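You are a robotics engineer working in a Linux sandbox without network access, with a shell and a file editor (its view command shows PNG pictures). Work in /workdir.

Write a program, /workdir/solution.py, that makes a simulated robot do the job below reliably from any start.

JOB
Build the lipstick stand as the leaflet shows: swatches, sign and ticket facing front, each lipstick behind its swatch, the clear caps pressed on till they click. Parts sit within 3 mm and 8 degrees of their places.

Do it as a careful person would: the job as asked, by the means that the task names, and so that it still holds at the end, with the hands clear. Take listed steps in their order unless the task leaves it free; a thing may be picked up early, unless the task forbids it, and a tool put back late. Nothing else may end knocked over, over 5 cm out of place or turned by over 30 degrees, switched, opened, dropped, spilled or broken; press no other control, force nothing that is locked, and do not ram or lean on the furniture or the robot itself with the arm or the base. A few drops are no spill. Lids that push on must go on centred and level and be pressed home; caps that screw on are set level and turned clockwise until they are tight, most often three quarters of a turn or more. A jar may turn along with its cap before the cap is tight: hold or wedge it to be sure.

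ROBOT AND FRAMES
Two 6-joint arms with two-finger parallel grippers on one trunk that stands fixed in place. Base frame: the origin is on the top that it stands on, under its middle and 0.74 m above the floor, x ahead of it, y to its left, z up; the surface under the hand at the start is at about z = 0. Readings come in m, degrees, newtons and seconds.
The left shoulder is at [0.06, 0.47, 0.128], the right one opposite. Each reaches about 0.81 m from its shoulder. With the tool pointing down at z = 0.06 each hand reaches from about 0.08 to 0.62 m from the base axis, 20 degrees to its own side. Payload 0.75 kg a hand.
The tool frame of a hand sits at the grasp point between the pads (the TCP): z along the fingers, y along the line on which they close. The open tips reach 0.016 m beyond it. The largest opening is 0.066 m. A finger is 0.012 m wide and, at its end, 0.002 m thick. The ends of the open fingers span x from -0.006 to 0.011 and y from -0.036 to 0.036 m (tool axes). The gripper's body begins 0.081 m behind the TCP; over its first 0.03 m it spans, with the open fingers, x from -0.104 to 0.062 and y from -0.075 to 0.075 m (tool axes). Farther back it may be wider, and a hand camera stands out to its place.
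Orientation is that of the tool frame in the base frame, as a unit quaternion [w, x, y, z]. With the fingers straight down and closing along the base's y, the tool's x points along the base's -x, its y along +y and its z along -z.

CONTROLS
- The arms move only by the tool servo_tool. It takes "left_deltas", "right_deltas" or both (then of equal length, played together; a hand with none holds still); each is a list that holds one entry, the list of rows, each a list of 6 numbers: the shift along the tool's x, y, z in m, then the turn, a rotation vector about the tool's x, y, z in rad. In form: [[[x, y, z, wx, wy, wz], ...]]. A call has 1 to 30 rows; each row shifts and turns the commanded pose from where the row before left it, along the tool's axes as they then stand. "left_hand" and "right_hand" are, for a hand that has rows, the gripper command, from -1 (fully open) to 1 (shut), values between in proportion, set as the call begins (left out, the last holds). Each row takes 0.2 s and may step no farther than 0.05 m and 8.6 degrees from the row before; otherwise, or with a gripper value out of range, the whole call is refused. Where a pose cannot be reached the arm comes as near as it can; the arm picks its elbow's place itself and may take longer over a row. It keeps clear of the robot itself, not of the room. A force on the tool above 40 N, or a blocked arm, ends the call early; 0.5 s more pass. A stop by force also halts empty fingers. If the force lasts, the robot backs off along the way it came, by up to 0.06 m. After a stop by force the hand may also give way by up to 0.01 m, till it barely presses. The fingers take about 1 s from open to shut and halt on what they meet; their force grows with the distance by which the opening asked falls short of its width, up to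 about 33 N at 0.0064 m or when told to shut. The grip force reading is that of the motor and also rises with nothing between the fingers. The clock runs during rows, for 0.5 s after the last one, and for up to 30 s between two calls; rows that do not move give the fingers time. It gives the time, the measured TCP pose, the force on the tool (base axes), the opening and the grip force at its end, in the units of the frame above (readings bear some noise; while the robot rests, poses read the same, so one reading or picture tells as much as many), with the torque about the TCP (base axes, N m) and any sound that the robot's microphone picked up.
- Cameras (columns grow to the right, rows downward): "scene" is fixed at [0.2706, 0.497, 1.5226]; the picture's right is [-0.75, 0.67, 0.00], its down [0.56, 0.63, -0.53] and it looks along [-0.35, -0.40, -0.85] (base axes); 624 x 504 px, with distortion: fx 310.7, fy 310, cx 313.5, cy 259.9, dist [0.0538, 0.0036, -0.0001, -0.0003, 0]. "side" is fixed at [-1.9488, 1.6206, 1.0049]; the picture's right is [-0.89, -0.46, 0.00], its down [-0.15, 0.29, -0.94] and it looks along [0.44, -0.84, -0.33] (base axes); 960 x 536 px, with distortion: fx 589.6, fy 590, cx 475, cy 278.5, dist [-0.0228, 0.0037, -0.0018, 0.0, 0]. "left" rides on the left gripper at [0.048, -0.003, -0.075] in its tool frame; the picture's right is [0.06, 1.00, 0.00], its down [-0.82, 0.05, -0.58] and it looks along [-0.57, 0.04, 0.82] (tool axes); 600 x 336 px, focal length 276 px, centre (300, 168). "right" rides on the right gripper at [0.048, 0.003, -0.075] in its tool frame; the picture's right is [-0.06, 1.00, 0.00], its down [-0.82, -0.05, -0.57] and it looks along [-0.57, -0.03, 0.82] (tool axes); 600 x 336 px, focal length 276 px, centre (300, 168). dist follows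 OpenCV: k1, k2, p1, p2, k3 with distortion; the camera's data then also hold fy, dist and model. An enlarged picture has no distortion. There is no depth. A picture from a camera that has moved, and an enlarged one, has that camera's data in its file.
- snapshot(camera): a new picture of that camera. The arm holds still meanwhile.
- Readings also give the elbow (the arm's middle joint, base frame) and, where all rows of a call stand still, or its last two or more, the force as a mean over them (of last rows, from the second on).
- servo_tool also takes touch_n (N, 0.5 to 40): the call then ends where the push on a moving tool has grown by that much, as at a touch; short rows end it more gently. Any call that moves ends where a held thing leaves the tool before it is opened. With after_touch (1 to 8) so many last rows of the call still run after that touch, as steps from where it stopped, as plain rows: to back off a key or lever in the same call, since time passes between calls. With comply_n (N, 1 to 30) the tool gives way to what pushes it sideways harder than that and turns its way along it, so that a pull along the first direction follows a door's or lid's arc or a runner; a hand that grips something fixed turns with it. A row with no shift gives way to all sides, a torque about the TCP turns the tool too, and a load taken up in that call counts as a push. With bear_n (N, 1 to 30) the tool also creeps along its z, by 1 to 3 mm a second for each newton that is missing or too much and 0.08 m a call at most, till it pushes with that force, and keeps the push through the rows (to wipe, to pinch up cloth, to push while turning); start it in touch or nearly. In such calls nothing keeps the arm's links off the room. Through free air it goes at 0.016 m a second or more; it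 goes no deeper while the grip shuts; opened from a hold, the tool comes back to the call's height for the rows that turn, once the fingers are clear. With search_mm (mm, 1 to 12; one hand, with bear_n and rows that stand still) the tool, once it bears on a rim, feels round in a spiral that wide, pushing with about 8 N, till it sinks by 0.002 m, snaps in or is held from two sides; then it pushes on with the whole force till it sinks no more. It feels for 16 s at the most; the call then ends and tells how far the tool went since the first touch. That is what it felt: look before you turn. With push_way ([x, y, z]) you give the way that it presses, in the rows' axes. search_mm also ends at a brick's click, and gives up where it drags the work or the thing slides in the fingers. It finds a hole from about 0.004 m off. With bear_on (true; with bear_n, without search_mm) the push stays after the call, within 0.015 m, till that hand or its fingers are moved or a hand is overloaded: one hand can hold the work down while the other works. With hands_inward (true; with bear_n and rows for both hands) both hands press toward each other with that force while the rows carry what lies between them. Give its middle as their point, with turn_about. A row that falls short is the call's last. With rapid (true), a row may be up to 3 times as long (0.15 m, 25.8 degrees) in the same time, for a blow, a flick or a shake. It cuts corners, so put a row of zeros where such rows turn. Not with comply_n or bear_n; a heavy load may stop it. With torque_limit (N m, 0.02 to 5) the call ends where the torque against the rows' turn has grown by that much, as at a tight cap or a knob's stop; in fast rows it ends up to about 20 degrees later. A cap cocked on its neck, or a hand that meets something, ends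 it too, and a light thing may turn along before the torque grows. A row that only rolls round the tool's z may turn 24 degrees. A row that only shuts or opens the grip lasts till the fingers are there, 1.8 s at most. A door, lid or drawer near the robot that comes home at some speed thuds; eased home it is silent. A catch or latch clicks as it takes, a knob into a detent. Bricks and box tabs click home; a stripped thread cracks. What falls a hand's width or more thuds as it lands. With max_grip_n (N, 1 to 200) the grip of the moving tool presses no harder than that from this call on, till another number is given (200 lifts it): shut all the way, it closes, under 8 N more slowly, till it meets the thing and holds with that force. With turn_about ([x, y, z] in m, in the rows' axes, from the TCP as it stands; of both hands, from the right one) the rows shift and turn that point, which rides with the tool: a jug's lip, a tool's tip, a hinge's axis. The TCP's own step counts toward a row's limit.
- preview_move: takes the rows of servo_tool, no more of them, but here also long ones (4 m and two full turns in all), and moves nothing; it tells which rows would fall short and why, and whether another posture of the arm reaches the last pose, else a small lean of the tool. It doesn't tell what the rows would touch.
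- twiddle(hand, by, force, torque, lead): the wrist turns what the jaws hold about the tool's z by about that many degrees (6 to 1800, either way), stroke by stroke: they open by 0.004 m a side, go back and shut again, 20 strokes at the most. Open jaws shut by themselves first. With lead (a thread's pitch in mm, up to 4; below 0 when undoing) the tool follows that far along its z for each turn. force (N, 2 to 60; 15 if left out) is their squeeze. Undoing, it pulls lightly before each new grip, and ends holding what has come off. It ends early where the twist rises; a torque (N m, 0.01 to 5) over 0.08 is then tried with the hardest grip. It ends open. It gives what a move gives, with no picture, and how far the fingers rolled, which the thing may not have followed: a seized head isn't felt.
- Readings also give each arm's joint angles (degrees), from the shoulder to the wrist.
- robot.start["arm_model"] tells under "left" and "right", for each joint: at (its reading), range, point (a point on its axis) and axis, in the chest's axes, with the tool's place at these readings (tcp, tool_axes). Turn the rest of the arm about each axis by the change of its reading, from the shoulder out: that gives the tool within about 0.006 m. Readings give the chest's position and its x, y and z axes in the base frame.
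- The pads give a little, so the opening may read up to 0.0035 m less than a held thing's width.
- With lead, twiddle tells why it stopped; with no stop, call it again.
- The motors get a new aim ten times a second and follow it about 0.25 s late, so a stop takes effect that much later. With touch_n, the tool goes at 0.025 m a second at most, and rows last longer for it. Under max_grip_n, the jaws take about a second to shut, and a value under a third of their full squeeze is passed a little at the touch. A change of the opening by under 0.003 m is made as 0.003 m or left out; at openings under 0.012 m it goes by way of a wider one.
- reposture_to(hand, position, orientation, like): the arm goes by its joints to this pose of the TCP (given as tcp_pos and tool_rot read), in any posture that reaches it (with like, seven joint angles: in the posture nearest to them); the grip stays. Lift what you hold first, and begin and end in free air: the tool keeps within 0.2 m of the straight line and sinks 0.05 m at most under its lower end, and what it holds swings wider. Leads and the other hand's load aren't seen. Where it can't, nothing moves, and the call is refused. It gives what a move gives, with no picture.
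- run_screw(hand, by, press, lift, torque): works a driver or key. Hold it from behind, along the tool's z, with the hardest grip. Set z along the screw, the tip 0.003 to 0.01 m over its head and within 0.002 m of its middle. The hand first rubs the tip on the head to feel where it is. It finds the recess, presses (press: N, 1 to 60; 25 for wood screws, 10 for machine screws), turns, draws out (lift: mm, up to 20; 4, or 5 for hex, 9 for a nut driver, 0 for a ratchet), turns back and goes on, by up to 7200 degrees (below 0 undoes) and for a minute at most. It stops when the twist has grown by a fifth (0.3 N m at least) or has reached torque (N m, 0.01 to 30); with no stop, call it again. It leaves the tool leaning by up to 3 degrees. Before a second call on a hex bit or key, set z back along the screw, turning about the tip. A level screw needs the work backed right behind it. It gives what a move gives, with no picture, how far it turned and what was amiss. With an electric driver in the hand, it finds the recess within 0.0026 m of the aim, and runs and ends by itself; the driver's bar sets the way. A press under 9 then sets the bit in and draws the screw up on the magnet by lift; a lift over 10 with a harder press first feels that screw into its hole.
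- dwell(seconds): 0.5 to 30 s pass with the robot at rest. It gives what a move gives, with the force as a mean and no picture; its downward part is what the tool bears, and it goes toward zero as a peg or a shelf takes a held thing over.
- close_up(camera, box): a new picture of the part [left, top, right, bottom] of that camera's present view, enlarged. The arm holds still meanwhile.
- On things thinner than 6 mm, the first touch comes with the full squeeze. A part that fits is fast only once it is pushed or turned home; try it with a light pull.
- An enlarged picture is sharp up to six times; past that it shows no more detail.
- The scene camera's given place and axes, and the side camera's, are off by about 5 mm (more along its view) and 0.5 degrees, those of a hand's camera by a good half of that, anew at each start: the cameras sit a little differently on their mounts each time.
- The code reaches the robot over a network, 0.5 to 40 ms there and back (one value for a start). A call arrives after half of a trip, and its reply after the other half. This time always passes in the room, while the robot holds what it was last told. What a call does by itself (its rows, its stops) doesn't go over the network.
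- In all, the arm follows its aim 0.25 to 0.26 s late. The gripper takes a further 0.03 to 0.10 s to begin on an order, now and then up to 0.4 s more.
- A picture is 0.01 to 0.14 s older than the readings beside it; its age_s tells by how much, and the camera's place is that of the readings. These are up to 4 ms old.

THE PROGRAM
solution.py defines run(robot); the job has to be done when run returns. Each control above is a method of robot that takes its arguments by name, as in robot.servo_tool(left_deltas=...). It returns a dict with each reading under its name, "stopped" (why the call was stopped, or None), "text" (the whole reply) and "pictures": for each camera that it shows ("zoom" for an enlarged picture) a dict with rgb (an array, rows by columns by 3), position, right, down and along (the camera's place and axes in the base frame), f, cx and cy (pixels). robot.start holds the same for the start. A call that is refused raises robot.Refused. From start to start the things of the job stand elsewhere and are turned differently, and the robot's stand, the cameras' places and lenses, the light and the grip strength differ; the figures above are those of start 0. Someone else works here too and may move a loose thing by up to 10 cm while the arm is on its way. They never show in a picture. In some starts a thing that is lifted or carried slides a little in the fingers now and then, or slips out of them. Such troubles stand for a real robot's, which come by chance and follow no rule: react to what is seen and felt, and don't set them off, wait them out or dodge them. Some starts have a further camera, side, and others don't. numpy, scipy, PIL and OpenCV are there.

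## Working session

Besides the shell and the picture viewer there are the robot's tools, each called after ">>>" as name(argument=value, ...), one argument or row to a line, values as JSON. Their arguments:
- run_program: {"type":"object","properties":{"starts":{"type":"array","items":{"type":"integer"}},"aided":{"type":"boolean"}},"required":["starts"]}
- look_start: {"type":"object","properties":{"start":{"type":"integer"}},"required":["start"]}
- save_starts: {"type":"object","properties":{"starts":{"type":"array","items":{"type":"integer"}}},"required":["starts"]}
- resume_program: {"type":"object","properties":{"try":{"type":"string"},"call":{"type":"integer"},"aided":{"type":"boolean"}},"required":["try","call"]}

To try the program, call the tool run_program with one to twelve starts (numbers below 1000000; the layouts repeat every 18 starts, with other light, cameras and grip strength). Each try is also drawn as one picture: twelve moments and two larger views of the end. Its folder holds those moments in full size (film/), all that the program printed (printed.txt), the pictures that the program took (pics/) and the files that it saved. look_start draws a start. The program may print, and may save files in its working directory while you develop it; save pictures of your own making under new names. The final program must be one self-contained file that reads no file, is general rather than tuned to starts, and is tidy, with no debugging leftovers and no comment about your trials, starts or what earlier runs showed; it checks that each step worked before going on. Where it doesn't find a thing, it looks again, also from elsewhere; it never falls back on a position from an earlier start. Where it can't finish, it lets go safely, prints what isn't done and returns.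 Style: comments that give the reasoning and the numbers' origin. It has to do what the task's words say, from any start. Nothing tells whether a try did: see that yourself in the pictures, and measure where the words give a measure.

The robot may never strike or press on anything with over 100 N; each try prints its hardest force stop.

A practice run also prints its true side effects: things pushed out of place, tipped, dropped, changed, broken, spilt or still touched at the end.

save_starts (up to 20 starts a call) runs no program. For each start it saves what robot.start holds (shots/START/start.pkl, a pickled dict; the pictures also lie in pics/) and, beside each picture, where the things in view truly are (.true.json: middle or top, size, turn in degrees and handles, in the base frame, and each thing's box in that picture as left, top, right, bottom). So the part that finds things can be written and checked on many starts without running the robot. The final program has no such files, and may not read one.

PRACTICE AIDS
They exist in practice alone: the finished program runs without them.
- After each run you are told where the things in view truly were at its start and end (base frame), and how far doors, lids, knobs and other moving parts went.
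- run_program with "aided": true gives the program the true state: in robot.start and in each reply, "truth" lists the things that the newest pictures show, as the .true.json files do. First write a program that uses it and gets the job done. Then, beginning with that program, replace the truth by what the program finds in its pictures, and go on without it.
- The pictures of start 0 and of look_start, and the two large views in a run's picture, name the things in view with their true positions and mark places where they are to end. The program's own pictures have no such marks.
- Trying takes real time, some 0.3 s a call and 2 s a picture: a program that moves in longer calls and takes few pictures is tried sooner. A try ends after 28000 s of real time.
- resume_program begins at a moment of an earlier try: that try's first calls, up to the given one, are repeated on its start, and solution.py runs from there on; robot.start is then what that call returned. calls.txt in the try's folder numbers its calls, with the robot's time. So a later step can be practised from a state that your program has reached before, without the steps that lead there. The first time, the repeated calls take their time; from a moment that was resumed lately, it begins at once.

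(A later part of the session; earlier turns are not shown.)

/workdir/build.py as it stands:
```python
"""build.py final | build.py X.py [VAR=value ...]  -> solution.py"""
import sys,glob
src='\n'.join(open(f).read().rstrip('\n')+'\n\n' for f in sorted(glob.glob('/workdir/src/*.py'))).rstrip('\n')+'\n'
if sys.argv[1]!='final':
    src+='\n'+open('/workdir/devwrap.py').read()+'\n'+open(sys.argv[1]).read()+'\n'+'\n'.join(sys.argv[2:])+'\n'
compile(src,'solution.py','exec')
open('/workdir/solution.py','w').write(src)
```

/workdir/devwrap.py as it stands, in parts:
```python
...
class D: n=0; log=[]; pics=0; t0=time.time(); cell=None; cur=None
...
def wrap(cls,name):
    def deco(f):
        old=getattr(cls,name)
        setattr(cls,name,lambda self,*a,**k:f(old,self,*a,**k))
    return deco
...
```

>>> run_program(
  starts=[67,68,69,70,71,72,73,74,76,201],
)

```text
start 67: the program ran to its end; ended at 1456 s after 860 calls; force stops 0; side effects: none; picture: runs/040_start67/film.png
truly, at the start (base frame, m): lipstick stand plinth middle [0.247, -0.031, 0.011], turned -109.0 degrees; stepped side panel middle [0.341, 0.21, 0.066], turned -90.0 degrees; stepped side panel middle [0.341, 0.15, 0.066], turned -90.0 degrees; pale swatch bar middle [0.364, -0.344, 0.008], turned -86.0 degrees; dark swatch bar middle [0.437, -0.213, 0.008], turned -87.0 degrees; header sign middle [0.453, 0.23, 0.047], turned -90.0 degrees; price ticket middle [0.336, 0.29, 0.028], turned -90.0 degrees; white swab cup middle [0.203, 0.165, 0.021], turned -98.0 degrees; grey swab cup middle [0.258, 0.278, 0.021], turned -123.0 degrees; beige lipstick middle [0.164, -0.238, 0.034], turned -84.0 degrees; pink lipstick middle [0.304, -0.194, 0.034], turned -92.0 degrees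; orange lipstick middle [0.157, -0.374, 0.034], turned -100.0 degrees; red lipstick middle [0.148, -0.191, 0.034], turned -88.0 degrees; purple lipstick middle [0.25, -0.397, 0.034], turned -85.0 degrees; brown lipstick middle [0.255, -0.343, 0.034], turned -85.0 degrees; sponge applicator middle [0.266, 0.448, 0.013], turned -90.0 degrees
truly, at the end (base frame, m): lipstick stand plinth middle [0.247, -0.031, 0.011], turned -109.0 degrees; stepped side panel middle [0.244, -0.119, 0.07], turned -109.0 degrees; stepped side panel middle [0.298, 0.042, 0.07], turned -109.0 degrees; pale swatch bar middle [0.24, -0.027, 0.046], turned -109.0 degrees; dark swatch bar middle [0.279, -0.041, 0.086], turned -109.0 degrees; header sign middle [0.311, -0.053, 0.145], turned -109.0 degrees; price ticket middle [0.185, -0.01, 0.032], turned -109.0 degrees; white swab cup middle [0.217, 0.058, 0.035], turned 19.0 degrees; grey swab cup middle [0.168, -0.083, 0.035], turned -176.0 degrees; beige lipstick middle [0.255, 0.018, 0.076], turned 123.0 degrees; pink lipstick middle [0.24, -0.027, 0.076], turned 176.0 degrees; orange lipstick middle [0.225, -0.071, 0.076], turned 8.0 degrees; red lipstick middle [0.293, 0.004, 0.116], turned -62.0 degrees; purple lipstick middle [0.279, -0.041, 0.116], turned 121.0 degrees; brown lipstick middle [0.264, -0.085, 0.116], turned 121.0 degrees; lipstick cap middle [0.255, 0.018, 0.096], turned 99.0 degrees
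Setback at the pale bar: the right arm was stopped in row 9 (right hand): the held thing left the tool; the commanded pose is now the measured one.
The stand is built.

start 68: the program ran to its end; ended at 1413 s after 881 calls; force stops 0; side effects: none; picture: runs/040_start68/film.png
truly, at the start (base frame, m): lipstick stand plinth middle [0.322, 0.029, 0.011], turned -87.0 degrees; stepped side panel middle [0.341, 0.26, 0.066], turned -90.0 degrees; stepped side panel middle [0.341, 0.2, 0.066], turned -90.0 degrees; pale swatch bar middle [0.347, -0.226, 0.008], turned -98.0 degrees; dark swatch bar middle [0.428, -0.205, 0.008], turned -91.0 degrees; header sign middle [0.453, 0.28, 0.047], turned -90.0 degrees; price ticket middle [0.336, 0.34, 0.028], turned -90.0 degrees; white swab cup middle [0.136, 0.076, 0.021], turned -92.0 degrees; grey swab cup middle [0.182, 0.245, 0.021], turned -62.0 degrees; beige lipstick middle [0.282, -0.29, 0.034], turned -83.0 degrees; pink lipstick middle [0.148, -0.119, 0.034], turned -53.0 degrees; orange lipstick middle [0.392, -0.426, 0.034], turned -72.0 degrees; red lipstick middle [0.269, -0.145, 0.034], turned -122.0 degrees; purple lipstick middle [0.143, -0.349, 0.034], turned -97.0 degrees; brown lipstick middle [0.156, -0.208, 0.034], turned -99.0 degrees; lipstick cap middle [0.135, -0.062, 0.022], turned -121.0 degrees
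truly, at the end (base frame, m): lipstick stand plinth middle [0.322, 0.03, 0.011], turned -87.0 degrees; stepped side panel middle [0.342, 0.116, 0.07], turned -87.0 degrees; stepped side panel middle [0.351, -0.054, 0.07], turned -87.0 degrees; pale swatch bar middle [0.313, 0.03, 0.046], turned -87.0 degrees; dark swatch bar middle [0.354, 0.032, 0.086], turned -87.0 degrees; header sign middle [0.389, 0.033, 0.145], turned -87.0 degrees; price ticket middle [0.256, 0.027, 0.032], turned -87.0 degrees; white swab cup middle [0.26, 0.101, 0.035], turned 59.0 degrees; grey swab cup middle [0.268, -0.048, 0.035], turned -119.0 degrees; beige lipstick middle [0.311, 0.077, 0.076], turned -169.0 degrees; pink lipstick middle [0.313, 0.03, 0.076], turned 9.0 degrees; orange lipstick middle [0.316, -0.017, 0.076], turned 35.0 degrees; red lipstick middle [0.353, 0.079, 0.116], turned -58.0 degrees; purple lipstick middle [0.354, 0.032, 0.116], turned 26.0 degrees; brown lipstick middle [0.357, -0.014, 0.116], turned -36.0 degrees; lipstick cap middle [0.353, 0.079, 0.136], turned -29.0 degrees
The stand is built.

start 69: the program ran to its end; ended at 1523 s after 1015 calls; force stops 0; side effects: none; picture: runs/040_start69/film.png
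truly, at the start (base frame, m): lipstick stand plinth middle [0.28, -0.031, 0.011], turned -82.0 degrees; stepped side panel middle [0.341, 0.21, 0.066], turned -90.0 degrees; stepped side panel middle [0.341, 0.15, 0.066], turned -90.0 degrees; pale swatch bar middle [0.371, -0.3, 0.008], turned -93.0 degrees; dark swatch bar middle [0.457, -0.296, 0.008], turned -89.0 degrees; header sign middle [0.453, 0.23, 0.047], turned -90.0 degrees; price ticket middle [0.336, 0.29, 0.028], turned -90.0 degrees; white swab cup middle [0.188, 0.126, 0.021], turned -90.0 degrees; grey swab cup middle [0.211, 0.207, 0.021], turned -78.0 degrees; beige lipstick middle [0.298, -0.337, 0.034], turned -89.0 degrees; pink lipstick middle [0.32, -0.198, 0.034], turned -94.0 degrees; orange lipstick middle [0.26, -0.482, 0.034], turned -128.0 degrees; red lipstick middle [0.172, -0.262, 0.034], turned -98.0 degrees; purple lipstick middle [0.255, -0.435, 0.034], turned -119.0 degrees; brown lipstick middle [0.272, -0.213, 0.034], turned -80.0 degrees; sponge applicator middle [0.266, 0.448, 0.013], turned -90.0 degrees
truly, at the end (base frame, m): lipstick stand plinth middle [0.28, -0.031, 0.011], turned -82.0 degrees; stepped side panel middle [0.293, 0.057, 0.07], turned -82.0 degrees; stepped side panel middle [0.316, -0.111, 0.07], turned -82.0 degrees; pale swatch bar middle [0.271, -0.031, 0.046], turned -82.0 degrees; dark swatch bar middle [0.313, -0.025, 0.086], turned -82.0 degrees; header sign middle [0.346, -0.022, 0.145], turned -82.0 degrees; price ticket middle [0.214, -0.039, 0.032], turned -82.0 degrees; white swab cup middle [0.212, 0.036, 0.035], turned -172.0 degrees; grey swab cup middle [0.233, -0.113, 0.035], turned 51.0 degrees; beige lipstick middle [0.265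, 0.015, 0.076], turned -154.0 degrees; pink lipstick middle [0.271, -0.032, 0.076], turned 155.0 degrees; orange lipstick middle [0.278, -0.077, 0.076], turned 30.0 degrees; red lipstick middle [0.307, 0.021, 0.116], turned -31.0 degrees; purple lipstick middle [0.313, -0.025, 0.116], turned 40.0 degrees; brown lipstick middle [0.319, -0.072, 0.116], turned 2.0 degrees; lipstick cap middle [0.271, -0.032, 0.096], turned -63.0 degrees
Setback at the dark bar: the bar isn't where it was.
The stand is built.

start 70: the program ran to its end; ended at 1544 s after 1006 calls; force stops 0; side effects: none; picture: runs/040_start70/film.png
truly, at the start (base frame, m): lipstick stand plinth middle [0.279, -0.006, 0.011], turned -94.0 degrees; stepped side panel middle [0.341, 0.21, 0.066], turned -90.0 degrees; stepped side panel middle [0.341, 0.15, 0.066], turned -90.0 degrees; pale swatch bar middle [0.369, -0.297, 0.008], turned -88.0 degrees; dark swatch bar middle [0.435, -0.322, 0.008], turned -85.0 degrees; header sign middle [0.453, 0.23, 0.047], turned -90.0 degrees; price ticket middle [0.336, 0.29, 0.028], turned -90.0 degrees; white swab cup middle [0.197, 0.154, 0.021], turned -58.0 degrees; grey swab cup middle [0.175, 0.233, 0.021], turned -103.0 degrees; beige lipstick middle [0.315, -0.294, 0.034], turned -94.0 degrees; pink lipstick middle [0.195, -0.149, 0.034], turned -94.0 degrees; orange lipstick middle [0.138, -0.373, 0.034], turned -72.0 degrees; red lipstick middle [0.27, -0.177, 0.034], turned -67.0 degrees; purple lipstick middle [0.268, -0.373, 0.034], turned -83.0 degrees; brown lipstick middle [0.159, -0.291, 0.034], turned -105.0 degrees; sponge applicator middle [0.266, 0.448, 0.013], turned -90.0 degrees
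truly, at the end (base frame, m): lipstick stand plinth middle [0.279, -0.006, 0.011], turned -94.0 degrees; stepped side panel middle [0.31, 0.077, 0.07], turned -94.0 degrees; stepped side panel middle [0.299, -0.092, 0.07], turned -94.0 degrees; pale swatch bar middle [0.271, -0.006, 0.046], turned -94.0 degrees; dark swatch bar middle [0.313, -0.007, 0.086], turned -94.0 degrees; header sign middle [0.346, -0.011, 0.145], turned -94.0 degrees; price ticket middle [0.213, -0.002, 0.032], turned -94.0 degrees; white swab cup middle [0.226, 0.073, 0.035], turned 73.0 degrees; grey swab cup middle [0.217, -0.077, 0.035], turned 13.0 degrees; beige lipstick middle [0.274, 0.041, 0.076], turned 174.0 degrees; pink lipstick middle [0.271, -0.006, 0.076], turned -37.0 degrees; orange lipstick middle [0.267, -0.053, 0.076], turned 73.0 degrees; red lipstick middle [0.316, 0.04, 0.116], turned -160.0 degrees; purple lipstick middle [0.313, -0.008, 0.116], turned 137.0 degrees; brown lipstick middle [0.31, -0.054, 0.116], turned 116.0 degrees; lipstick cap middle [0.274, 0.041, 0.096], turned 146.0 degrees
Setback at the pale bar: the right arm was stopped in row 8 (right hand): the held thing left the tool; the commanded pose is now the measured one.
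Setback at the pale bar: the bar isn't where it was.
The stand is built.

start 71: the program ran to its end; ended at 1430 s after 910 calls; force stops 0; side effects: none; picture: runs/040_start71/film.png
truly, at the start (base frame, m): lipstick stand plinth middle [0.291, -0.037, 0.011], turned -90.0 degrees; stepped side panel middle [0.341, 0.21, 0.066], turned -90.0 degrees; stepped side panel middle [0.341, 0.15, 0.066], turned -90.0 degrees; pale swatch bar middle [0.345, -0.292, 0.008], turned -91.0 degrees; dark swatch bar middle [0.43, -0.343, 0.008], turned -96.0 degrees; header sign middle [0.453, 0.23, 0.047], turned -90.0 degrees; price ticket middle [0.336, 0.29, 0.028], turned -90.0 degrees; white swab cup middle [0.177, 0.121, 0.021], turned -83.0 degrees; grey swab cup middle [0.203, 0.218, 0.021], turned -99.0 degrees; beige lipstick middle [0.283, -0.352, 0.034], turned -87.0 degrees; pink lipstick middle [0.284, -0.183, 0.034], turned -108.0 degrees; orange lipstick middle [0.148, -0.358, 0.034], turned -78.0 degrees; red lipstick middle [0.179, -0.141, 0.034], turned -86.0 degrees; purple lipstick middle [0.275, -0.407, 0.034], turned -55.0 degrees; brown lipstick middle [0.27, -0.262, 0.034], turned -101.0 degrees; eye brush middle [0.266, 0.492, 0.013], turned -90.0 degrees
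truly, at the end (base frame, m): lipstick stand plinth middle [0.291, -0.037, 0.011], turned -90.0 degrees; stepped side panel middle [0.317, -0.122, 0.07], turned -90.0 degrees; stepped side panel middle [0.316, 0.048, 0.07], turned -90.0 degrees; pale swatch bar middle [0.283, -0.036, 0.046], turned -90.0 degrees; dark swatch bar middle [0.325, -0.037, 0.086], turned -90.0 degrees; header sign middle [0.358, -0.036, 0.145], turned -90.0 degrees; price ticket middle [0.225, -0.038, 0.032], turned -90.0 degrees; white swab cup middle [0.232, 0.038, 0.035], turned -128.0 degrees; grey swab cup middle [0.234, -0.112, 0.035], turned -159.0 degrees; beige lipstick middle [0.283, 0.011, 0.076], turned -10.0 degrees; pink lipstick middle [0.283, -0.037, 0.076], turned 147.0 degrees; orange lipstick middle [0.284, -0.083, 0.076], turned -1.0 degrees; red lipstick middle [0.325, 0.01, 0.116], turned -47.0 degrees; purple lipstick middle [0.325, -0.037, 0.116], turned 68.0 degrees; brown lipstick middle [0.325, -0.083, 0.116], turned -39.0 degrees; lipstick cap middle [0.283, -0.037, 0.096], turned 137.0 degrees
Setback at the ticket: the ticket isn't where it was.
Setback at the grey cup: the cup isn't where it was.
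The stand is built.

start 72: the program ran to its end; ended at 1492 s after 982 calls; force stops 0; side effects: none; picture: runs/040_start72/film.png
truly, at the start (base frame, m): lipstick stand plinth middle [0.27, 0.021, 0.011], turned -85.0 degrees; stepped side panel middle [0.291, 0.26, 0.066], turned -90.0 degrees; stepped side panel middle [0.291, 0.2, 0.066], turned -90.0 degrees; pale swatch bar middle [0.289, -0.251, 0.008], turned -79.0 degrees; dark swatch bar middle [0.406, -0.225, 0.008], turned -92.0 degrees; header sign middle [0.403, 0.28, 0.047], turned -90.0 degrees; price ticket middle [0.286, 0.34, 0.028], turned -90.0 degrees; white swab cup middle [0.087, 0.207, 0.021], turned -65.0 degrees; grey swab cup middle [0.174, 0.249, 0.021], turned -62.0 degrees; beige lipstick middle [0.223, -0.291, 0.034], turned -93.0 degrees; pink lipstick middle [0.127, -0.089, 0.034], turned -63.0 degrees; orange lipstick middle [0.239, -0.43, 0.034], turned -120.0 degrees; red lipstick middle [0.1, -0.174, 0.034], turned -66.0 degrees; purple lipstick middle [0.097, -0.287, 0.034], turned -126.0 degrees; brown lipstick middle [0.218, -0.234, 0.034], turned -88.0 degrees; lipstick cap middle [0.022, -0.151, 0.022], turned -58.0 degrees
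truly, at the end (base frame, m): lipstick stand plinth middle [0.27, 0.022, 0.011], turned -85.0 degrees; stepped side panel middle [0.303, -0.06, 0.07], turned -85.0 degrees; stepped side panel middle [0.287, 0.11, 0.07], turned -85.0 degrees; pale swatch bar middle [0.262, 0.023, 0.046], turned -85.0 degrees; dark swatch bar middle [0.304, 0.026, 0.086], turned -85.0 degrees; header sign middle [0.337, 0.028, 0.145], turned -85.0 degrees; price ticket middle [0.204, 0.016, 0.032], turned -85.0 degrees; white swab cup middle [0.206, 0.092, 0.035], turned 92.0 degrees; grey swab cup middle [0.219, -0.058, 0.035], turned -117.0 degrees; beige lipstick middle [0.257, 0.069, 0.076], turned -13.0 degrees; pink lipstick middle [0.262, 0.023, 0.076], turned 171.0 degrees; orange lipstick middle [0.266, -0.024, 0.076], turned 21.0 degrees; red lipstick middle [0.3, 0.073, 0.116], turned 175.0 degrees; purple lipstick middle [0.304, 0.026, 0.116], turned -30.0 degrees; brown lipstick middle [0.308, -0.021, 0.116], turned -6.0 degrees; lipstick cap middle [0.3, 0.073, 0.136], turned -40.0 degrees
Setback at the dark bar: the right arm was stopped in row 9 (right hand): the held thing left the tool; the commanded pose is now the measured one.
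Setback at the sign: the left arm was stopped in row 9 (left hand): the held thing left the tool; the commanded pose is now the measured one.
The stand is built.

start 73: the program ran to its end; ended at 1360 s after 910 calls; force stops 0; side effects: none; picture: runs/040_start73/film.png
truly, at the start (base frame, m): lipstick stand plinth middle [0.287, -0.029, 0.011], turned -68.0 degrees; stepped side panel middle [0.341, 0.21, 0.066], turned -90.0 degrees; stepped side panel middle [0.341, 0.15, 0.066], turned -90.0 degrees; pale swatch bar middle [0.343, -0.294, 0.008], turned -76.0 degrees; dark swatch bar middle [0.423, -0.308, 0.008], turned -89.0 degrees; header sign middle [0.453, 0.23, 0.047], turned -90.0 degrees; price ticket middle [0.336, 0.29, 0.028], turned -90.0 degrees; white swab cup middle [0.118, 0.055, 0.021], turned -85.0 degrees; grey swab cup middle [0.202, 0.275, 0.021], turned -106.0 degrees; beige lipstick middle [0.168, -0.26, 0.034], turned -60.0 degrees; pink lipstick middle [0.271, -0.192, 0.034], turned -83.0 degrees; orange lipstick middle [0.348, -0.465, 0.034], turned -91.0 degrees; red lipstick middle [0.168, -0.193, 0.034], turned -93.0 degrees; purple lipstick middle [0.251, -0.38, 0.034], turned -102.0 degrees; brown lipstick middle [0.259, -0.332, 0.034], turned -95.0 degrees; lipstick cap middle [0.213, -0.22, 0.022], turned -67.0 degrees
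truly, at the end (base frame, m): lipstick stand plinth middle [0.287, -0.028, 0.011], turned -68.0 degrees; stepped side panel middle [0.278, 0.06, 0.07], turned -68.0 degrees; stepped side panel middle [0.342, -0.098, 0.07], turned -68.0 degrees; pale swatch bar middle [0.279, -0.03, 0.046], turned -68.0 degrees; dark swatch bar middle [0.318, -0.015, 0.086], turned -68.0 degrees; header sign middle [0.349, -0.002, 0.145], turned -68.0 degrees; price ticket middle [0.226, -0.053, 0.032], turned -68.0 degrees; white swab cup middle [0.205, 0.019, 0.035], turned 69.0 degrees; grey swab cup middle [0.261, -0.12, 0.035], turned 7.0 degrees; beige lipstick middle [0.262, 0.013, 0.076], turned -173.0 degrees; pink lipstick middle [0.279, -0.03, 0.076], turned 178.0 degrees; orange lipstick middle [0.297, -0.074, 0.076], turned 41.0 degrees; red lipstick middle [0.301, 0.029, 0.116], turned -175.0 degrees; purple lipstick middle [0.318, -0.015, 0.116], turned 55.0 degrees; brown lipstick middle [0.336, -0.058, 0.116], turned -163.0 degrees; lipstick cap middle [0.318, -0.015, 0.136], turned -167.0 degrees
Setback at the sign: the left arm was stopped in row 7 (left hand): the held thing left the tool; the commanded pose is now the measured one.
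The stand is built.

start 74: the program ran to its end; ended at 1604 s after 1036 calls; force stops 0; side effects: none; picture: runs/040_start74/film.png
truly, at the start (base frame, m): lipstick stand plinth middle [0.266, -0.003, 0.011], turned -88.0 degrees; stepped side panel middle [0.341, 0.21, 0.066], turned -90.0 degrees; stepped side panel middle [0.341, 0.15, 0.066], turned -90.0 degrees; pale swatch bar middle [0.337, -0.263, 0.008], turned -91.0 degrees; dark swatch bar middle [0.416, -0.285, 0.008], turned -101.0 degrees; header sign middle [0.453, 0.23, 0.047], turned -90.0 degrees; price ticket middle [0.336, 0.29, 0.028], turned -90.0 degrees; white swab cup middle [0.245, 0.15, 0.021], turned -83.0 degrees; grey swab cup middle [0.088, 0.208, 0.021], turned -88.0 degrees; beige lipstick middle [0.278, -0.344, 0.034], turned -103.0 degrees; pink lipstick middle [0.391, -0.106, 0.034], turned -83.0 degrees; orange lipstick middle [0.329, -0.473, 0.034], turned -115.0 degrees; red lipstick middle [0.24, -0.15, 0.034], turned -95.0 degrees; purple lipstick middle [0.379, -0.423, 0.034], turned -65.0 degrees; brown lipstick middle [0.288, -0.285, 0.034], turned -103.0 degrees; eye brush middle [0.266, 0.492, 0.013], turned -90.0 degrees
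truly, at the end (base frame, m): lipstick stand plinth middle [0.266, -0.003, 0.011], turned -88.0 degrees; stepped side panel middle [0.289, 0.083, 0.07], turned -88.0 degrees; stepped side panel middle [0.294, -0.087, 0.07], turned -88.0 degrees; pale swatch bar middle [0.258, -0.003, 0.046], turned -88.0 degrees; dark swatch bar middle [0.3, -0.001, 0.086], turned -88.0 degrees; header sign middle [0.334, -0.001, 0.145], turned -88.0 degrees; price ticket middle [0.2, -0.005, 0.032], turned -89.0 degrees; white swab cup middle [0.206, 0.07, 0.035], turned 60.0 degrees; grey swab cup middle [0.21, -0.08, 0.035], turned 70.0 degrees; beige lipstick middle [0.257, 0.044, 0.076], turned 121.0 degrees; pink lipstick middle [0.258, -0.003, 0.076], turned -153.0 degrees; orange lipstick middle [0.26, -0.05, 0.076], turned -22.0 degrees; red lipstick middle [0.299, 0.045, 0.116], turned 163.0 degrees; purple lipstick middle [0.3, -0.001, 0.116], turned -103.0 degrees; brown lipstick middle [0.301, -0.048, 0.116], turned 124.0 degrees; sponge applicator middle [0.266, 0.448, 0.013], turned -90.0 degrees
Setback at the dark bar: the right arm was stopped in row 8 (right hand): the held thing left the tool; the commanded pose is now the measured one.
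Setback at the white cup: the cup isn't where it was.
The stand is built.

start 76: the program ran to its end; ended at 1380 s after 496 calls; force stops 0; side effects: none; picture: runs/040_start76/film.png
truly, at the start (base frame, m): lipstick stand plinth middle [0.273, 0.035, 0.011], turned -73.0 degrees; stepped side panel middle [0.341, 0.26, 0.066], turned -90.0 degrees; stepped side panel middle [0.341, 0.2, 0.066], turned -90.0 degrees; pale swatch bar middle [0.353, -0.23, 0.008], turned -101.0 degrees; dark swatch bar middle [0.448, -0.234, 0.008], turned -95.0 degrees; header sign middle [0.453, 0.28, 0.047], turned -90.0 degrees; price ticket middle [0.336, 0.34, 0.028], turned -90.0 degrees; white swab cup middle [0.167, 0.222, 0.021], turned -78.0 degrees; grey swab cup middle [0.223, 0.304, 0.021], turned -123.0 degrees; beige lipstick middle [0.158, -0.252, 0.034], turned -90.0 degrees; pink lipstick middle [0.277, -0.13, 0.034], turned -110.0 degrees; orange lipstick middle [0.151, -0.32, 0.034], turned -107.0 degrees; red lipstick middle [0.149, -0.177, 0.034], turned -104.0 degrees; purple lipstick middle [0.159, -0.376, 0.034], turned -82.0 degrees; brown lipstick middle [0.27, -0.243, 0.034], turned -73.0 degrees; lipstick cap middle [0.278, -0.195, 0.022], turned -80.0 degrees
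truly, at the end (base frame, m): lipstick stand plinth middle [0.273, 0.035, 0.011], turned -73.0 degrees; stepped side panel middle [0.271, 0.124, 0.07], turned -73.0 degrees; stepped side panel middle [0.322, -0.038, 0.07], turned -72.0 degrees; pale swatch bar middle [0.265, 0.033, 0.046], turned -73.0 degrees; dark swatch bar middle [0.448, -0.234, 0.008], turned -95.0 degrees; header sign middle [0.453, 0.28, 0.047], turned -90.0 degrees; price ticket middle [0.336, 0.34, 0.028], turned -90.0 degrees; white swab cup middle [0.167, 0.222, 0.021], turned -78.0 degrees; grey swab cup middle [0.223, 0.304, 0.021], turned -123.0 degrees; beige lipstick middle [0.158, -0.252, 0.034], turned -90.0 degrees; pink lipstick middle [0.277, -0.13, 0.034], turned -110.0 degrees; orange lipstick middle [0.151, -0.32, 0.034], turned -107.0 degrees; red lipstick middle [0.149, -0.177, 0.034], turned -104.0 degrees; purple lipstick middle [0.159, -0.376, 0.034], turned -82.0 degrees; brown lipstick middle [0.27, -0.243, 0.034], turned -73.0 degrees; lipstick cap middle [0.278, -0.195, 0.022], turned -80.0 degrees
Setback at the dark bar: no hand can take the dark bar to its place.
Setback at the dark bar: no hand can take the dark bar to its place.
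Setback at the dark bar: the dark bar is nowhere to be seen.
Setback at the dark bar: the dark bar is nowhere to be seen.
Setback at the dark bar: the dark bar is nowhere to be seen.
Setback at the dark bar: the dark bar is nowhere to be seen.
Setback at the dark bar: the dark bar is nowhere to be seen.
Setback at the dark bar: the dark bar is nowhere to be seen.
Not done: dark bar (the dark bar is nowhere to be seen), nor the leaflet's steps after it.

start 201: the program ran to its end; ended at 1492 s after 972 calls; force stops 0; side effects: none; picture: runs/040_start201/film.png
truly, at the start (base frame, m): lipstick stand plinth middle [0.312, 0.002, 0.011], turned -93.0 degrees; stepped side panel middle [0.341, 0.26, 0.066], turned -90.0 degrees; stepped side panel middle [0.341, 0.2, 0.066], turned -90.0 degrees; pale swatch bar middle [0.331, -0.303, 0.008], turned -96.0 degrees; dark swatch bar middle [0.42, -0.267, 0.008], turned -104.0 degrees; header sign middle [0.453, 0.28, 0.047], turned -90.0 degrees; price ticket middle [0.336, 0.34, 0.028], turned -90.0 degrees; white swab cup middle [0.102, 0.098, 0.021], turned -81.0 degrees; grey swab cup middle [0.187, 0.217, 0.021], turned -96.0 degrees; beige lipstick middle [0.156, -0.282, 0.034], turned -55.0 degrees; pink lipstick middle [0.178, -0.1, 0.034], turned -101.0 degrees; orange lipstick middle [0.208, -0.442, 0.034], turned -109.0 degrees; red lipstick middle [0.279, -0.167, 0.034], turned -125.0 degrees; purple lipstick middle [0.253, -0.284, 0.034], turned -87.0 degrees; brown lipstick middle [0.17, -0.194, 0.034], turned -97.0 degrees; lipstick cap middle [0.342, -0.167, 0.022], turned -126.0 degrees
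truly, at the end (base frame, m): lipstick stand plinth middle [0.313, 0.001, 0.011], turned -93.0 degrees; stepped side panel middle [0.342, 0.085, 0.07], turned -93.0 degrees; stepped side panel middle [0.334, -0.084, 0.07], turned -93.0 degrees; pale swatch bar middle [0.305, 0.003, 0.046], turned -93.0 degrees; dark swatch bar middle [0.347, 0.001, 0.086], turned -93.0 degrees; header sign middle [0.38, -0.002, 0.145], turned -93.0 degrees; price ticket middle [0.247, 0.005, 0.032], turned -93.0 degrees; white swab cup middle [0.259, 0.079, 0.035], turned 66.0 degrees; grey swab cup middle [0.251, -0.071, 0.035], turned 21.0 degrees; beige lipstick middle [0.308, 0.05, 0.076], turned 180.0 degrees; pink lipstick middle [0.305, 0.003, 0.076], turned -45.0 degrees; orange lipstick middle [0.303, -0.044, 0.076], turned 99.0 degrees; red lipstick middle [0.349, 0.047, 0.116], turned 160.0 degrees; purple lipstick middle [0.347, 0.0, 0.116], turned 165.0 degrees; brown lipstick middle [0.345, -0.046, 0.116], turned 112.0 degrees; lipstick cap middle [0.349, 0.047, 0.136], turned 158.0 degrees
The stand is built.
```

```bash
cd /workdir; ls runs/040_start76 runs/040_start76/pics | head -30; ls runs/040_start76/pics | wc -l; sed -n 1,5p runs/040_start76/calls.txt; cat x5.py; cat x11.py; cat devwrap.py
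```

```text
runs/040_start76:
calls.txt
film
film.png
pics
printed.txt
solution.py

runs/040_start76/pics:
000_left.json
000_left.png
000_right.json
000_right.png
000_scene.json
000_scene.png
000_side.json
000_side.png
012_left.json
012_left.png
014_left.json
014_left.png
018_right.json
018_right.png
020_right.json
020_right.png
023_left.json
023_left.png
025_left.json
025_left.png
028_left.json
352
1 1.6 s servo_tool
2 3.1 s servo_tool
3 4.7 s servo_tool
4 6.3 s servo_tool
5 7.1 s reposture_to
import resource
def run(robot):
    D.robot=robot; summary=[]
    try:
        if RESUME: c,_,D.n=load(RESUME)
        else:
            c=Builder(robot); c.persist(c.survey); say('SURVEYED missing',[p.name for p in c.missing])
            if c.missing: print('missing',[p.name for p in c.missing])
        for k,seat in enumerate(c.seats()):
            if k<len(c.done): continue
            if k>LAST: break
            save_state(c,k); say('STEP',k,seat.name); D.pecks=''
            try: c.persist(c.fill,seat); c.done.append(seat)
            finally: summary.append(f'{k}{D.pecks}')
            say('DONE',k,D.pecks)
        save_state(c,99); c.withdraw()
    except Exception: say(traceback.format_exc()); print(traceback.format_exc()[-400:])
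    print(' '.join(summary),f'{resource.getrusage(0).ru_maxrss>>10}MB cpu {time.process_time():.0f}')
    finish()
def run(robot):
    D.robot=robot; summary=[]
    try:
        c,_=load('/workdir/runs/037_start147/p0580.pkl'); D.n=581
        full,_,_=load('/workdir/runs/037_start147/state_0573.pkl')
        for a,b in zip(c.kit,full.kit): a.pictures=[]
        c.call('dwell',seconds=.5); c.arms[1].lose_track()
        for k,seat in enumerate(c.seats()):
            if k<len(c.done): continue
            D.pecks=''
            if k==15: c.recover(HeldBack('x'),seat)
            try: c.persist(c.fill,seat); c.done.append(seat)
            finally: summary.append(f'{k}{D.pecks}')
            if k==16: break
    except Exception: say(traceback.format_exc()); print(traceback.format_exc()[-400:])
    print(' '.join(summary)); finish()
# ---------------- development wrapper ----------------
import pickle, time, os, traceback, sys
np.set_printoptions(suppress=True, linewidth=200, precision=2)
class D: n=0; log=[]; pics=0; t0=time.time(); cell=None; cur=None
def say(*a):
    s=' '.join(str(x) for x in a); D.log.append(f'[{D.n} {getattr(D,"clock",0):.0f}s] {s}')
    if hasattr(D,'robot'): open('live.txt','a').write(D.log[-1]+'\n')
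def loud(*a):
    say(*a); print(f'[{D.n}]',*a)
def flush():
    if D.cur is not None:
        pic,fits,n=D.cur; D.cur=None
        im=(255*(pic.rgb/255)**.75).astype('u1')[:,:,::-1].copy()
        c,_=cv2.findContours(pic.fingers,cv2.RETR_LIST,cv2.CHAIN_APPROX_NONE);cv2.drawContours(im,c,-1,(255,128,0),1)
        for name,(u,ag,ol,ok,sup) in fits.items():
            for p,a,o in zip(u,ag,ol):
                if abs(p).max()<5000: cv2.circle(im,(int(p[0]),int(p[1])),1 if o else 0,((0,255,0) if ok else (0,255,255)) if a else (0,0,255),-1)
        im=im[::-1,::-1].copy()
        cv2.putText(im,f'{n} {pic.tool.hand} '+' '.join(f'{k[:12]}:{v[4]:.2f}' for k,v in fits.items()),(3,14),0,.45,(255,255,0),1)
        cv2.imwrite(f'o{n:04d}.jpg',im,[1,88])
def wrap(cls,name):
    def deco(f):
        old=getattr(cls,name)
        setattr(cls,name,lambda self,*a,**k:f(old,self,*a,**k))
    return deco
@wrap(Cell,'call')
def _(old,self,control,**k):
    flush()
    r=old(self,control,**k); D.n+=1
    D.clock=r.get('clock',getattr(D,'clock',0))
    if r.get('stopped'): say('STOP',r['stopped'])
    if 'heard' in r.get('text',''): say('SOUND',re.search('heard.*',r['text']).group(0))
    for l in r.get('text','').split('\n'):
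        if l and not re.match(r'(clock|(left|right)_[a-z_ ]+|chest \w+|(left|right) joints allow.*|age_s|truth):|stop',l) and 'pictures' not in l and control not in('snapshot','close_up','preview_move'): say('TEXT',l[:200])
    if 'truth' in r: D.truth=r['truth']
    return r
@wrap(Cell,'picture')
def _(old,self,arm,*a,**k):
    p=old(self,arm,*a,**k); D.cur=(p,{},D.n); D.pics+=1
    if SAVE_PICS:
        D.light=1; dump((self,p),f'p{D.n:04d}.pkl'); D.light=0
    return p
def record(pic,fit,name):
    if D.cur is not None and D.cur[0] is pic and fit.seen:
        u=pic.project(place(fit.frame.pose(),fit.samples[:,POINT]))
        D.cur[1][name]=(u,getattr(fit,'agrees',np.zeros(len(u),bool)),fit.outline,fit.passed,fit.support)
@wrap(Cell,'fit')
def _(old,self,pic,frame,*a,**k):
    f=old(self,pic,frame,*a,**k)
    if a in((0.58,),(0.64,)): D.closer=f'closer {f.support:.2f} n={f.outline.sum()}'; record(pic,f,frame.name)
    if a==(0.8,):
        if f.seen: D.riders=getattr(D,'riders','')+f' {frame.name[:3]}:{f.support:.2f}'
        return f
    (getattr(D,'tracking',0) or record(pic,f,getattr(frame,'name','fingers')))
    if not getattr(D,'tracking',0) and f.seen: say('  fit',getattr(frame,'name','fingers'),f.passed,f'{f.support:.2f} n={f.outline.sum()} z={norm(f.z):.1f}')
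    return f
def heading(M): return np.degrees(np.arctan2(M[1, 0], M[0, 0]))
def mmdeg(s): return s*([1000]*3+[57.3]*3)
@wrap(Cell,'track')
def _(old,self,pic,part,*a,**k):
    M=inv(pic.pose())@part.pose(); D.tracking=1
    f=old(self,pic,part,*a,**k); record(pic,f,f'{part.name}{self.filter.blocks.index(part)}'); D.tracking=0
    if f.passed and f.support>.6:
        J,off,con,mer=f.profiles(max(3,int(f.scale.mean()*.0012))); kk=(mer*np.exp(-.5*(off/off[-1]*1.5)**2)).argmax(1); m=mer[np.arange(len(kk)),kk]
        D.res.append((part.name,part.parent in self.arms,part.parent is pic.tool,f.samples[:,[NUMBER,KIND]].astype('u1'),(off[kk]/f.scale*1000).astype('f2'),m.astype('f2'),f.scale.mean()/1000,D.n))
    say('  track',pic.tool.hand,f'f={pic.f:.0f}',part.name,f.passed,f'{f.support:.2f} n={f.outline.sum()} z={norm(f.z):.1f}',mmdeg(step_of(inv(M)@inv(pic.pose())@part.pose())),getattr(D,'riders','')); D.riders=''
    return f
@wrap(Arm,'follow')
def _(old,self,postures,*a,**k):
    old(self,postures,*a,**k)
    if getattr(D,'quiet',0): return
    e=mmdeg(step_of(inv(pose(self.pose(postures[-1])[:3,3]))@pose(self.pose()[:3,3])))[:3]
    say(sys._getframe(2).f_code.co_name,self.hand,len(postures),'dq',self.q-postures[-1],'mm',e,'F',self.cell.reply[self.hand+'_contact_force'],f'w={self.width*1000:.1f}')
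D.lags=[]; D.res=[]
@wrap(Arm,'learn_lag')
def _(old,self,side,moved):
    D.lags.append((self.hand,inverse(SHOULDER[self.hand],self.command),self.q,side,moved,self.held is not None,D.n)); old(self,side,moved)
@wrap(Arm,'settle')
def _(old,self,goal,points,tol,*a):
    n=D.n; D.quiet=1
    try: old(self,goal,points,tol,*a)
    finally: D.quiet=0
    say('settle',self.hand,D.n-n,'calls',((place(self.pose(),points)-place(self.pose(goal),points))*1000).ravel())
@wrap(Arm,'press')
def _(old,self,point,N,until=lambda:False):
    q0=self.q; n=[0]
    def tell():
        if n[0]: say('press',list(N)[n[0]-1],'dq',self.q-q0,'mm',(place(self.pose(),point)-place(self.pose(q0),point))*1000,'F',self.cell.reply[self.hand+'_contact_force'],f'w={self.width*1000:.1f}')
        n[0]+=1
    def u():
        tell(); r=until()
        if r: D.pecks=getattr(D,'pecks','')+f'({list(N)[max(n[0]-2,0)]})'; n[0]=0
        return r
    old(self,point,N,u); tell()
@wrap(Handler,'peck')
def _(old,self,arm,mouth,free):
    r=old(self,arm,mouth,free); say('PECK',r); D.pecks=getattr(D,'pecks','')+'+-'[not r]; return r
@wrap(Handler,'enter')
def _(old,self,*a):
    r=old(self,*a); say('HOME',r); D.pecks=getattr(D,'pecks','')+'Hh'[not r]; return r
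@wrap(Finder,'try_at')
def _(old,self,part,M,pics):
    D.vs=[]; D.tracking=1; D.closer=''; r=old(self,part,M,pics); D.tracking=0
    say('try_at',part.name,r,M[:2,3]*1000,f'{heading(M):.0f} lean {lean(M):.0f}',np.array(D.vs),len(part.pictures),D.closer)
    if r and lean(M)>45: loud('LYING',part.name,M[:2,3]*1000)
    return r
@wrap(Finder,'verify')
def _(old,self,*a):
    v=old(self,*a); getattr(D,'vs',[]).append(v); return v
@wrap(Finder,'read')
def _(old,self,part):
    h=heading(part.pose()); old(self,part); say('read',part.name,part.colours.ravel(),f'{h:.0f}->{heading(part.pose()):.0f}')
@wrap(Finder,'strike_off')
def _(old,self,part):
    say('strike_off',part.name,part.pose()[:3,3]*1000); old(self,part)
Seat.__getstate__=lambda self:{**vars(self),'fits':None}
Part.__getstate__=lambda self:{**vars(self),'pictures':[]} if getattr(D,'light',0) else vars(self)
Picture.__getstate__=lambda self:{**vars(self),'rgb':self.rgb.astype('u1')}
Picture.__setstate__=lambda self,d:vars(self).update(d,rgb=d['rgb'].astype('f4'))
Grip.__reduce__=lambda self:(int,(0,))
@wrap(Cell,'best_views')
def _(old,self,arm,part,host,pts,*a):
    t=time.time(); Q=old(self,arm,part,host,pts,*a); say('best_views',len(Q),f'doubt {doubt(self.filter.between(part,host),pts)*1000:.2f} t={time.time()-t:.1f}'); return Q
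@wrap(Arm,'route')
def _(old,self,goal):
    t=time.time(); r=old(self,goal)
    if r is None or time.time()-t>1.5: say('route',self.hand,r is not None,f't={time.time()-t:.1f}',np.array(self.clearance(np.array([self.q,goal])))[:,:].ravel()*1000)
    if r is None and hasattr(D,'robot'): D.light=1; dump((self,goal),f'r{D.n:04d}.pkl'); D.light=0
    return r
@wrap(Arm,'may')
def _(old,self,M):
    r=old(self,M)
    if not r: say('MAY NOT'); D.pecks=getattr(D,'pecks','')+'x'
    return r
@wrap(Arm,'grip')
def _(old,self,w,**k):
    old(self,w,**k); say('grip',self.hand,f'{w*1000:.1f} -> {self.width*1000:.1f}',self.cell.reply[self.hand+'_grip_force'])
@wrap(Seat,'error')
def _(old,self):
    e=old(self); s=f'{e[0]*1000:.2f} {e[1]*1000:.2f} {e[2]:.1f}'
    if s!=getattr(D,'se',0): say('seat error',self.part.name,s)
    D.se=s; return e
@wrap(Handler,'choose')
def _(old,self,*a,**k):
    t=time.time(); r=old(self,*a,**k)
    if not r: say('choose NONE'); return r
    say('choose',r[0].name,r[0].pose()[:3,3]*1000,r[1].hand,'toolz',r[2].tool[:3,2],'toolx',r[2].tool[:3,0],f'w={r[2].width*1000:.0f} spin {heading(r[3]):.0f} t={time.time()-t:.1f}'); return r
NAMED={k:v for k,v in list(globals().items()) if isinstance(v,(Shape,type)) and getattr(v,'__module__',None)==__name__}
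NAMED.update({'stock_'+v.name:v for v in STOCK}); NAMED.update({'kind_'+v.name:KINDS[v.shape] for v in STOCK[1:]})
IDS={id(v):k for k,v in NAMED.items()}
class Pk(pickle.Pickler):
    def persistent_id(self,o): return 'robot' if o is getattr(D,'robot',D) else IDS.get(id(o))
class Un(pickle.Unpickler):
    def persistent_load(self,k): return getattr(D,'robot',None) if k=='robot' else NAMED[k]
def dump(o,f):
    with open(f,'wb') as h: Pk(h).dump(o)
def load(f): return Un(open(f,'rb')).load()
def save_state(cell,tag): dump((cell,tag,D.n),f'state_{D.n:04d}.pkl')
def finish():
    flush(); pickle.dump(D.lags,open('lags.pkl','wb')); pickle.dump(D.res,open('res.pkl','wb')); open('log.txt','w').write('\n'.join(D.log)+'\n'); print('calls',D.n,'pics',D.pics,f'{time.time()-D.t0:.0f}s')
SAVE_PICS=False; RESUME=None; LAST=99; FIRST=0
@wrap(Builder,'recover')
def _(old,self,trouble,seat):
    say('TROUBLE',seat and seat.name,trouble); D.pecks=getattr(D,'pecks','')+'!'; old(self,trouble,seat)
@wrap(Handler,'move_aside')
def _(old,self,part,seat=None):
    t=time.time(); say('MOVE_ASIDE',part.name); D.pecks=getattr(D,'pecks','')+'M'; r=old(self,part,seat); say('moved',r,part.pose()[:3,3]*1000,part.pose()[:3,2],f't={time.time()-t:.0f}'); return r

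SKIP_CLICK=()
Cell.clicked=False; Seat.entered=True
@wrap(Handler,'click')
def _(old,self,arm,point):
    if arm.held and len(self.done) in SKIP_CLICK: return True
    r=old(self,arm,point)
    if not r: say('SLID'); D.pecks+='S'
    return r
@wrap(Handler,'push_home')
def _(old,self,seat):
    say('PUSH_HOME'); D.pecks+='P'; old(self,seat)
Arm.trail=[]
Part.toppled=False
FORCE_WRONG=False
@wrap(Finder,'tell_ends')
def _(old,self,cap):
    a=cap.pose()[:3,2]; n=len(cap.pictures); old(self,cap); loud('ENDS',a,cap.pose()[:3,2],n,len(cap.pictures))
    if FORCE_WRONG and int(self.robot.start['pictures']['left']['rgb'].sum())%2: cap.hand_to(None,END_FOR_END); loud('forced wrong')
```

View /workdir/runs/040_start76/film.png

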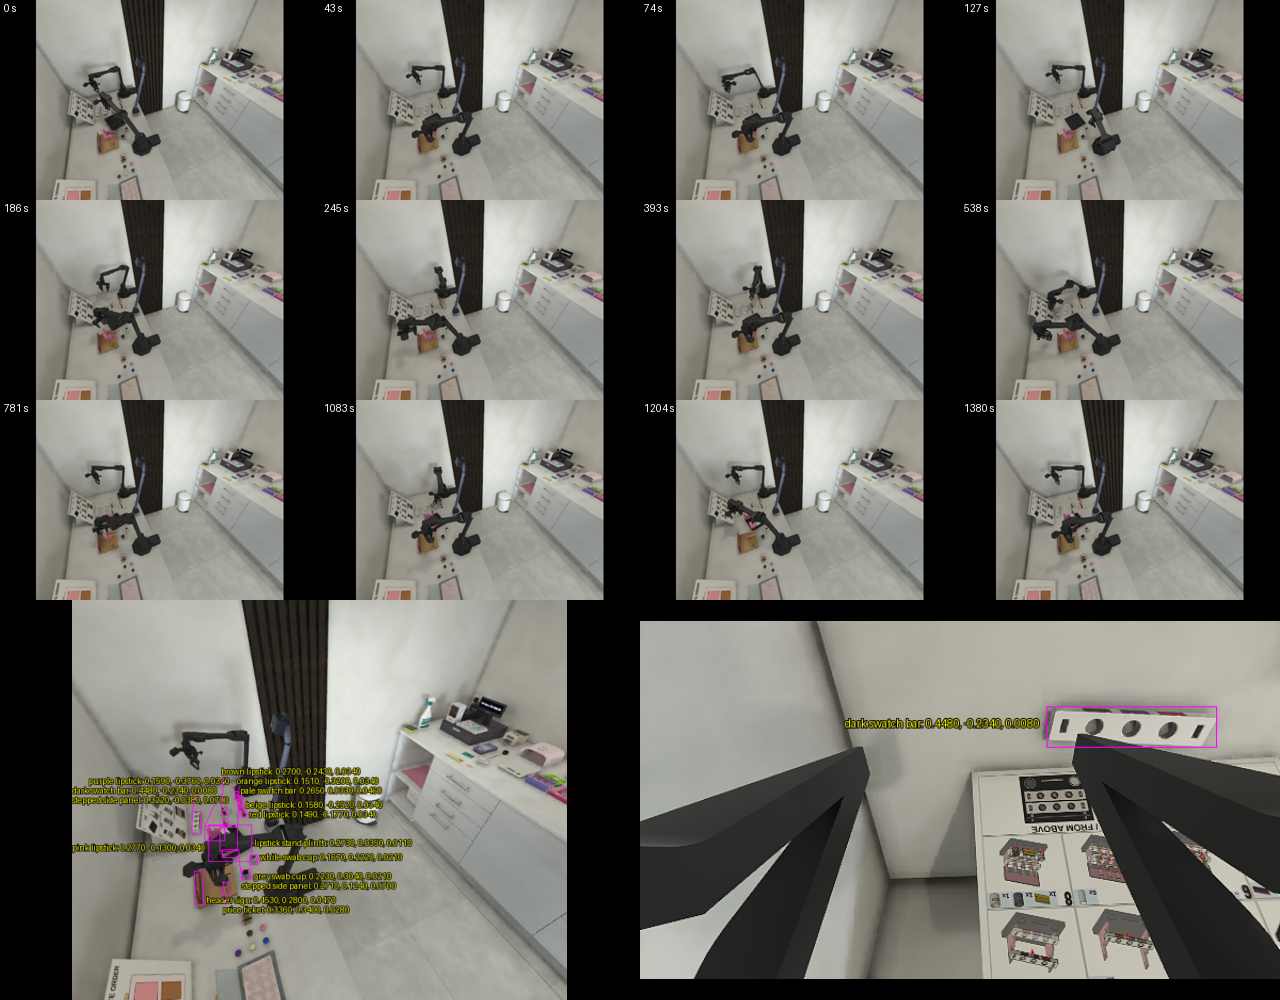

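```bash
cd /workdir && cat >> devwrap.py <<'EOF'
MAX_TROUBLE=99
@wrap(Builder,'recover')
def _(old,self,trouble,seat):
    D.troubles=getattr(D,'troubles',{}); key=seat and seat.name; D.troubles[key]=D.troubles.get(key,0)+1
    if D.troubles[key]>MAX_TROUBLE: raise RuntimeError('dev abort')
    old(self,trouble,seat)
EOF
python build.py x5.py SAVE_PICS=True MAX_TROUBLE=3 && df -h /workdir | tail -1; du -sh runs | tail -1
```

```text
/dev/vda        252G   50G   32G  61% /
48G	runs
```

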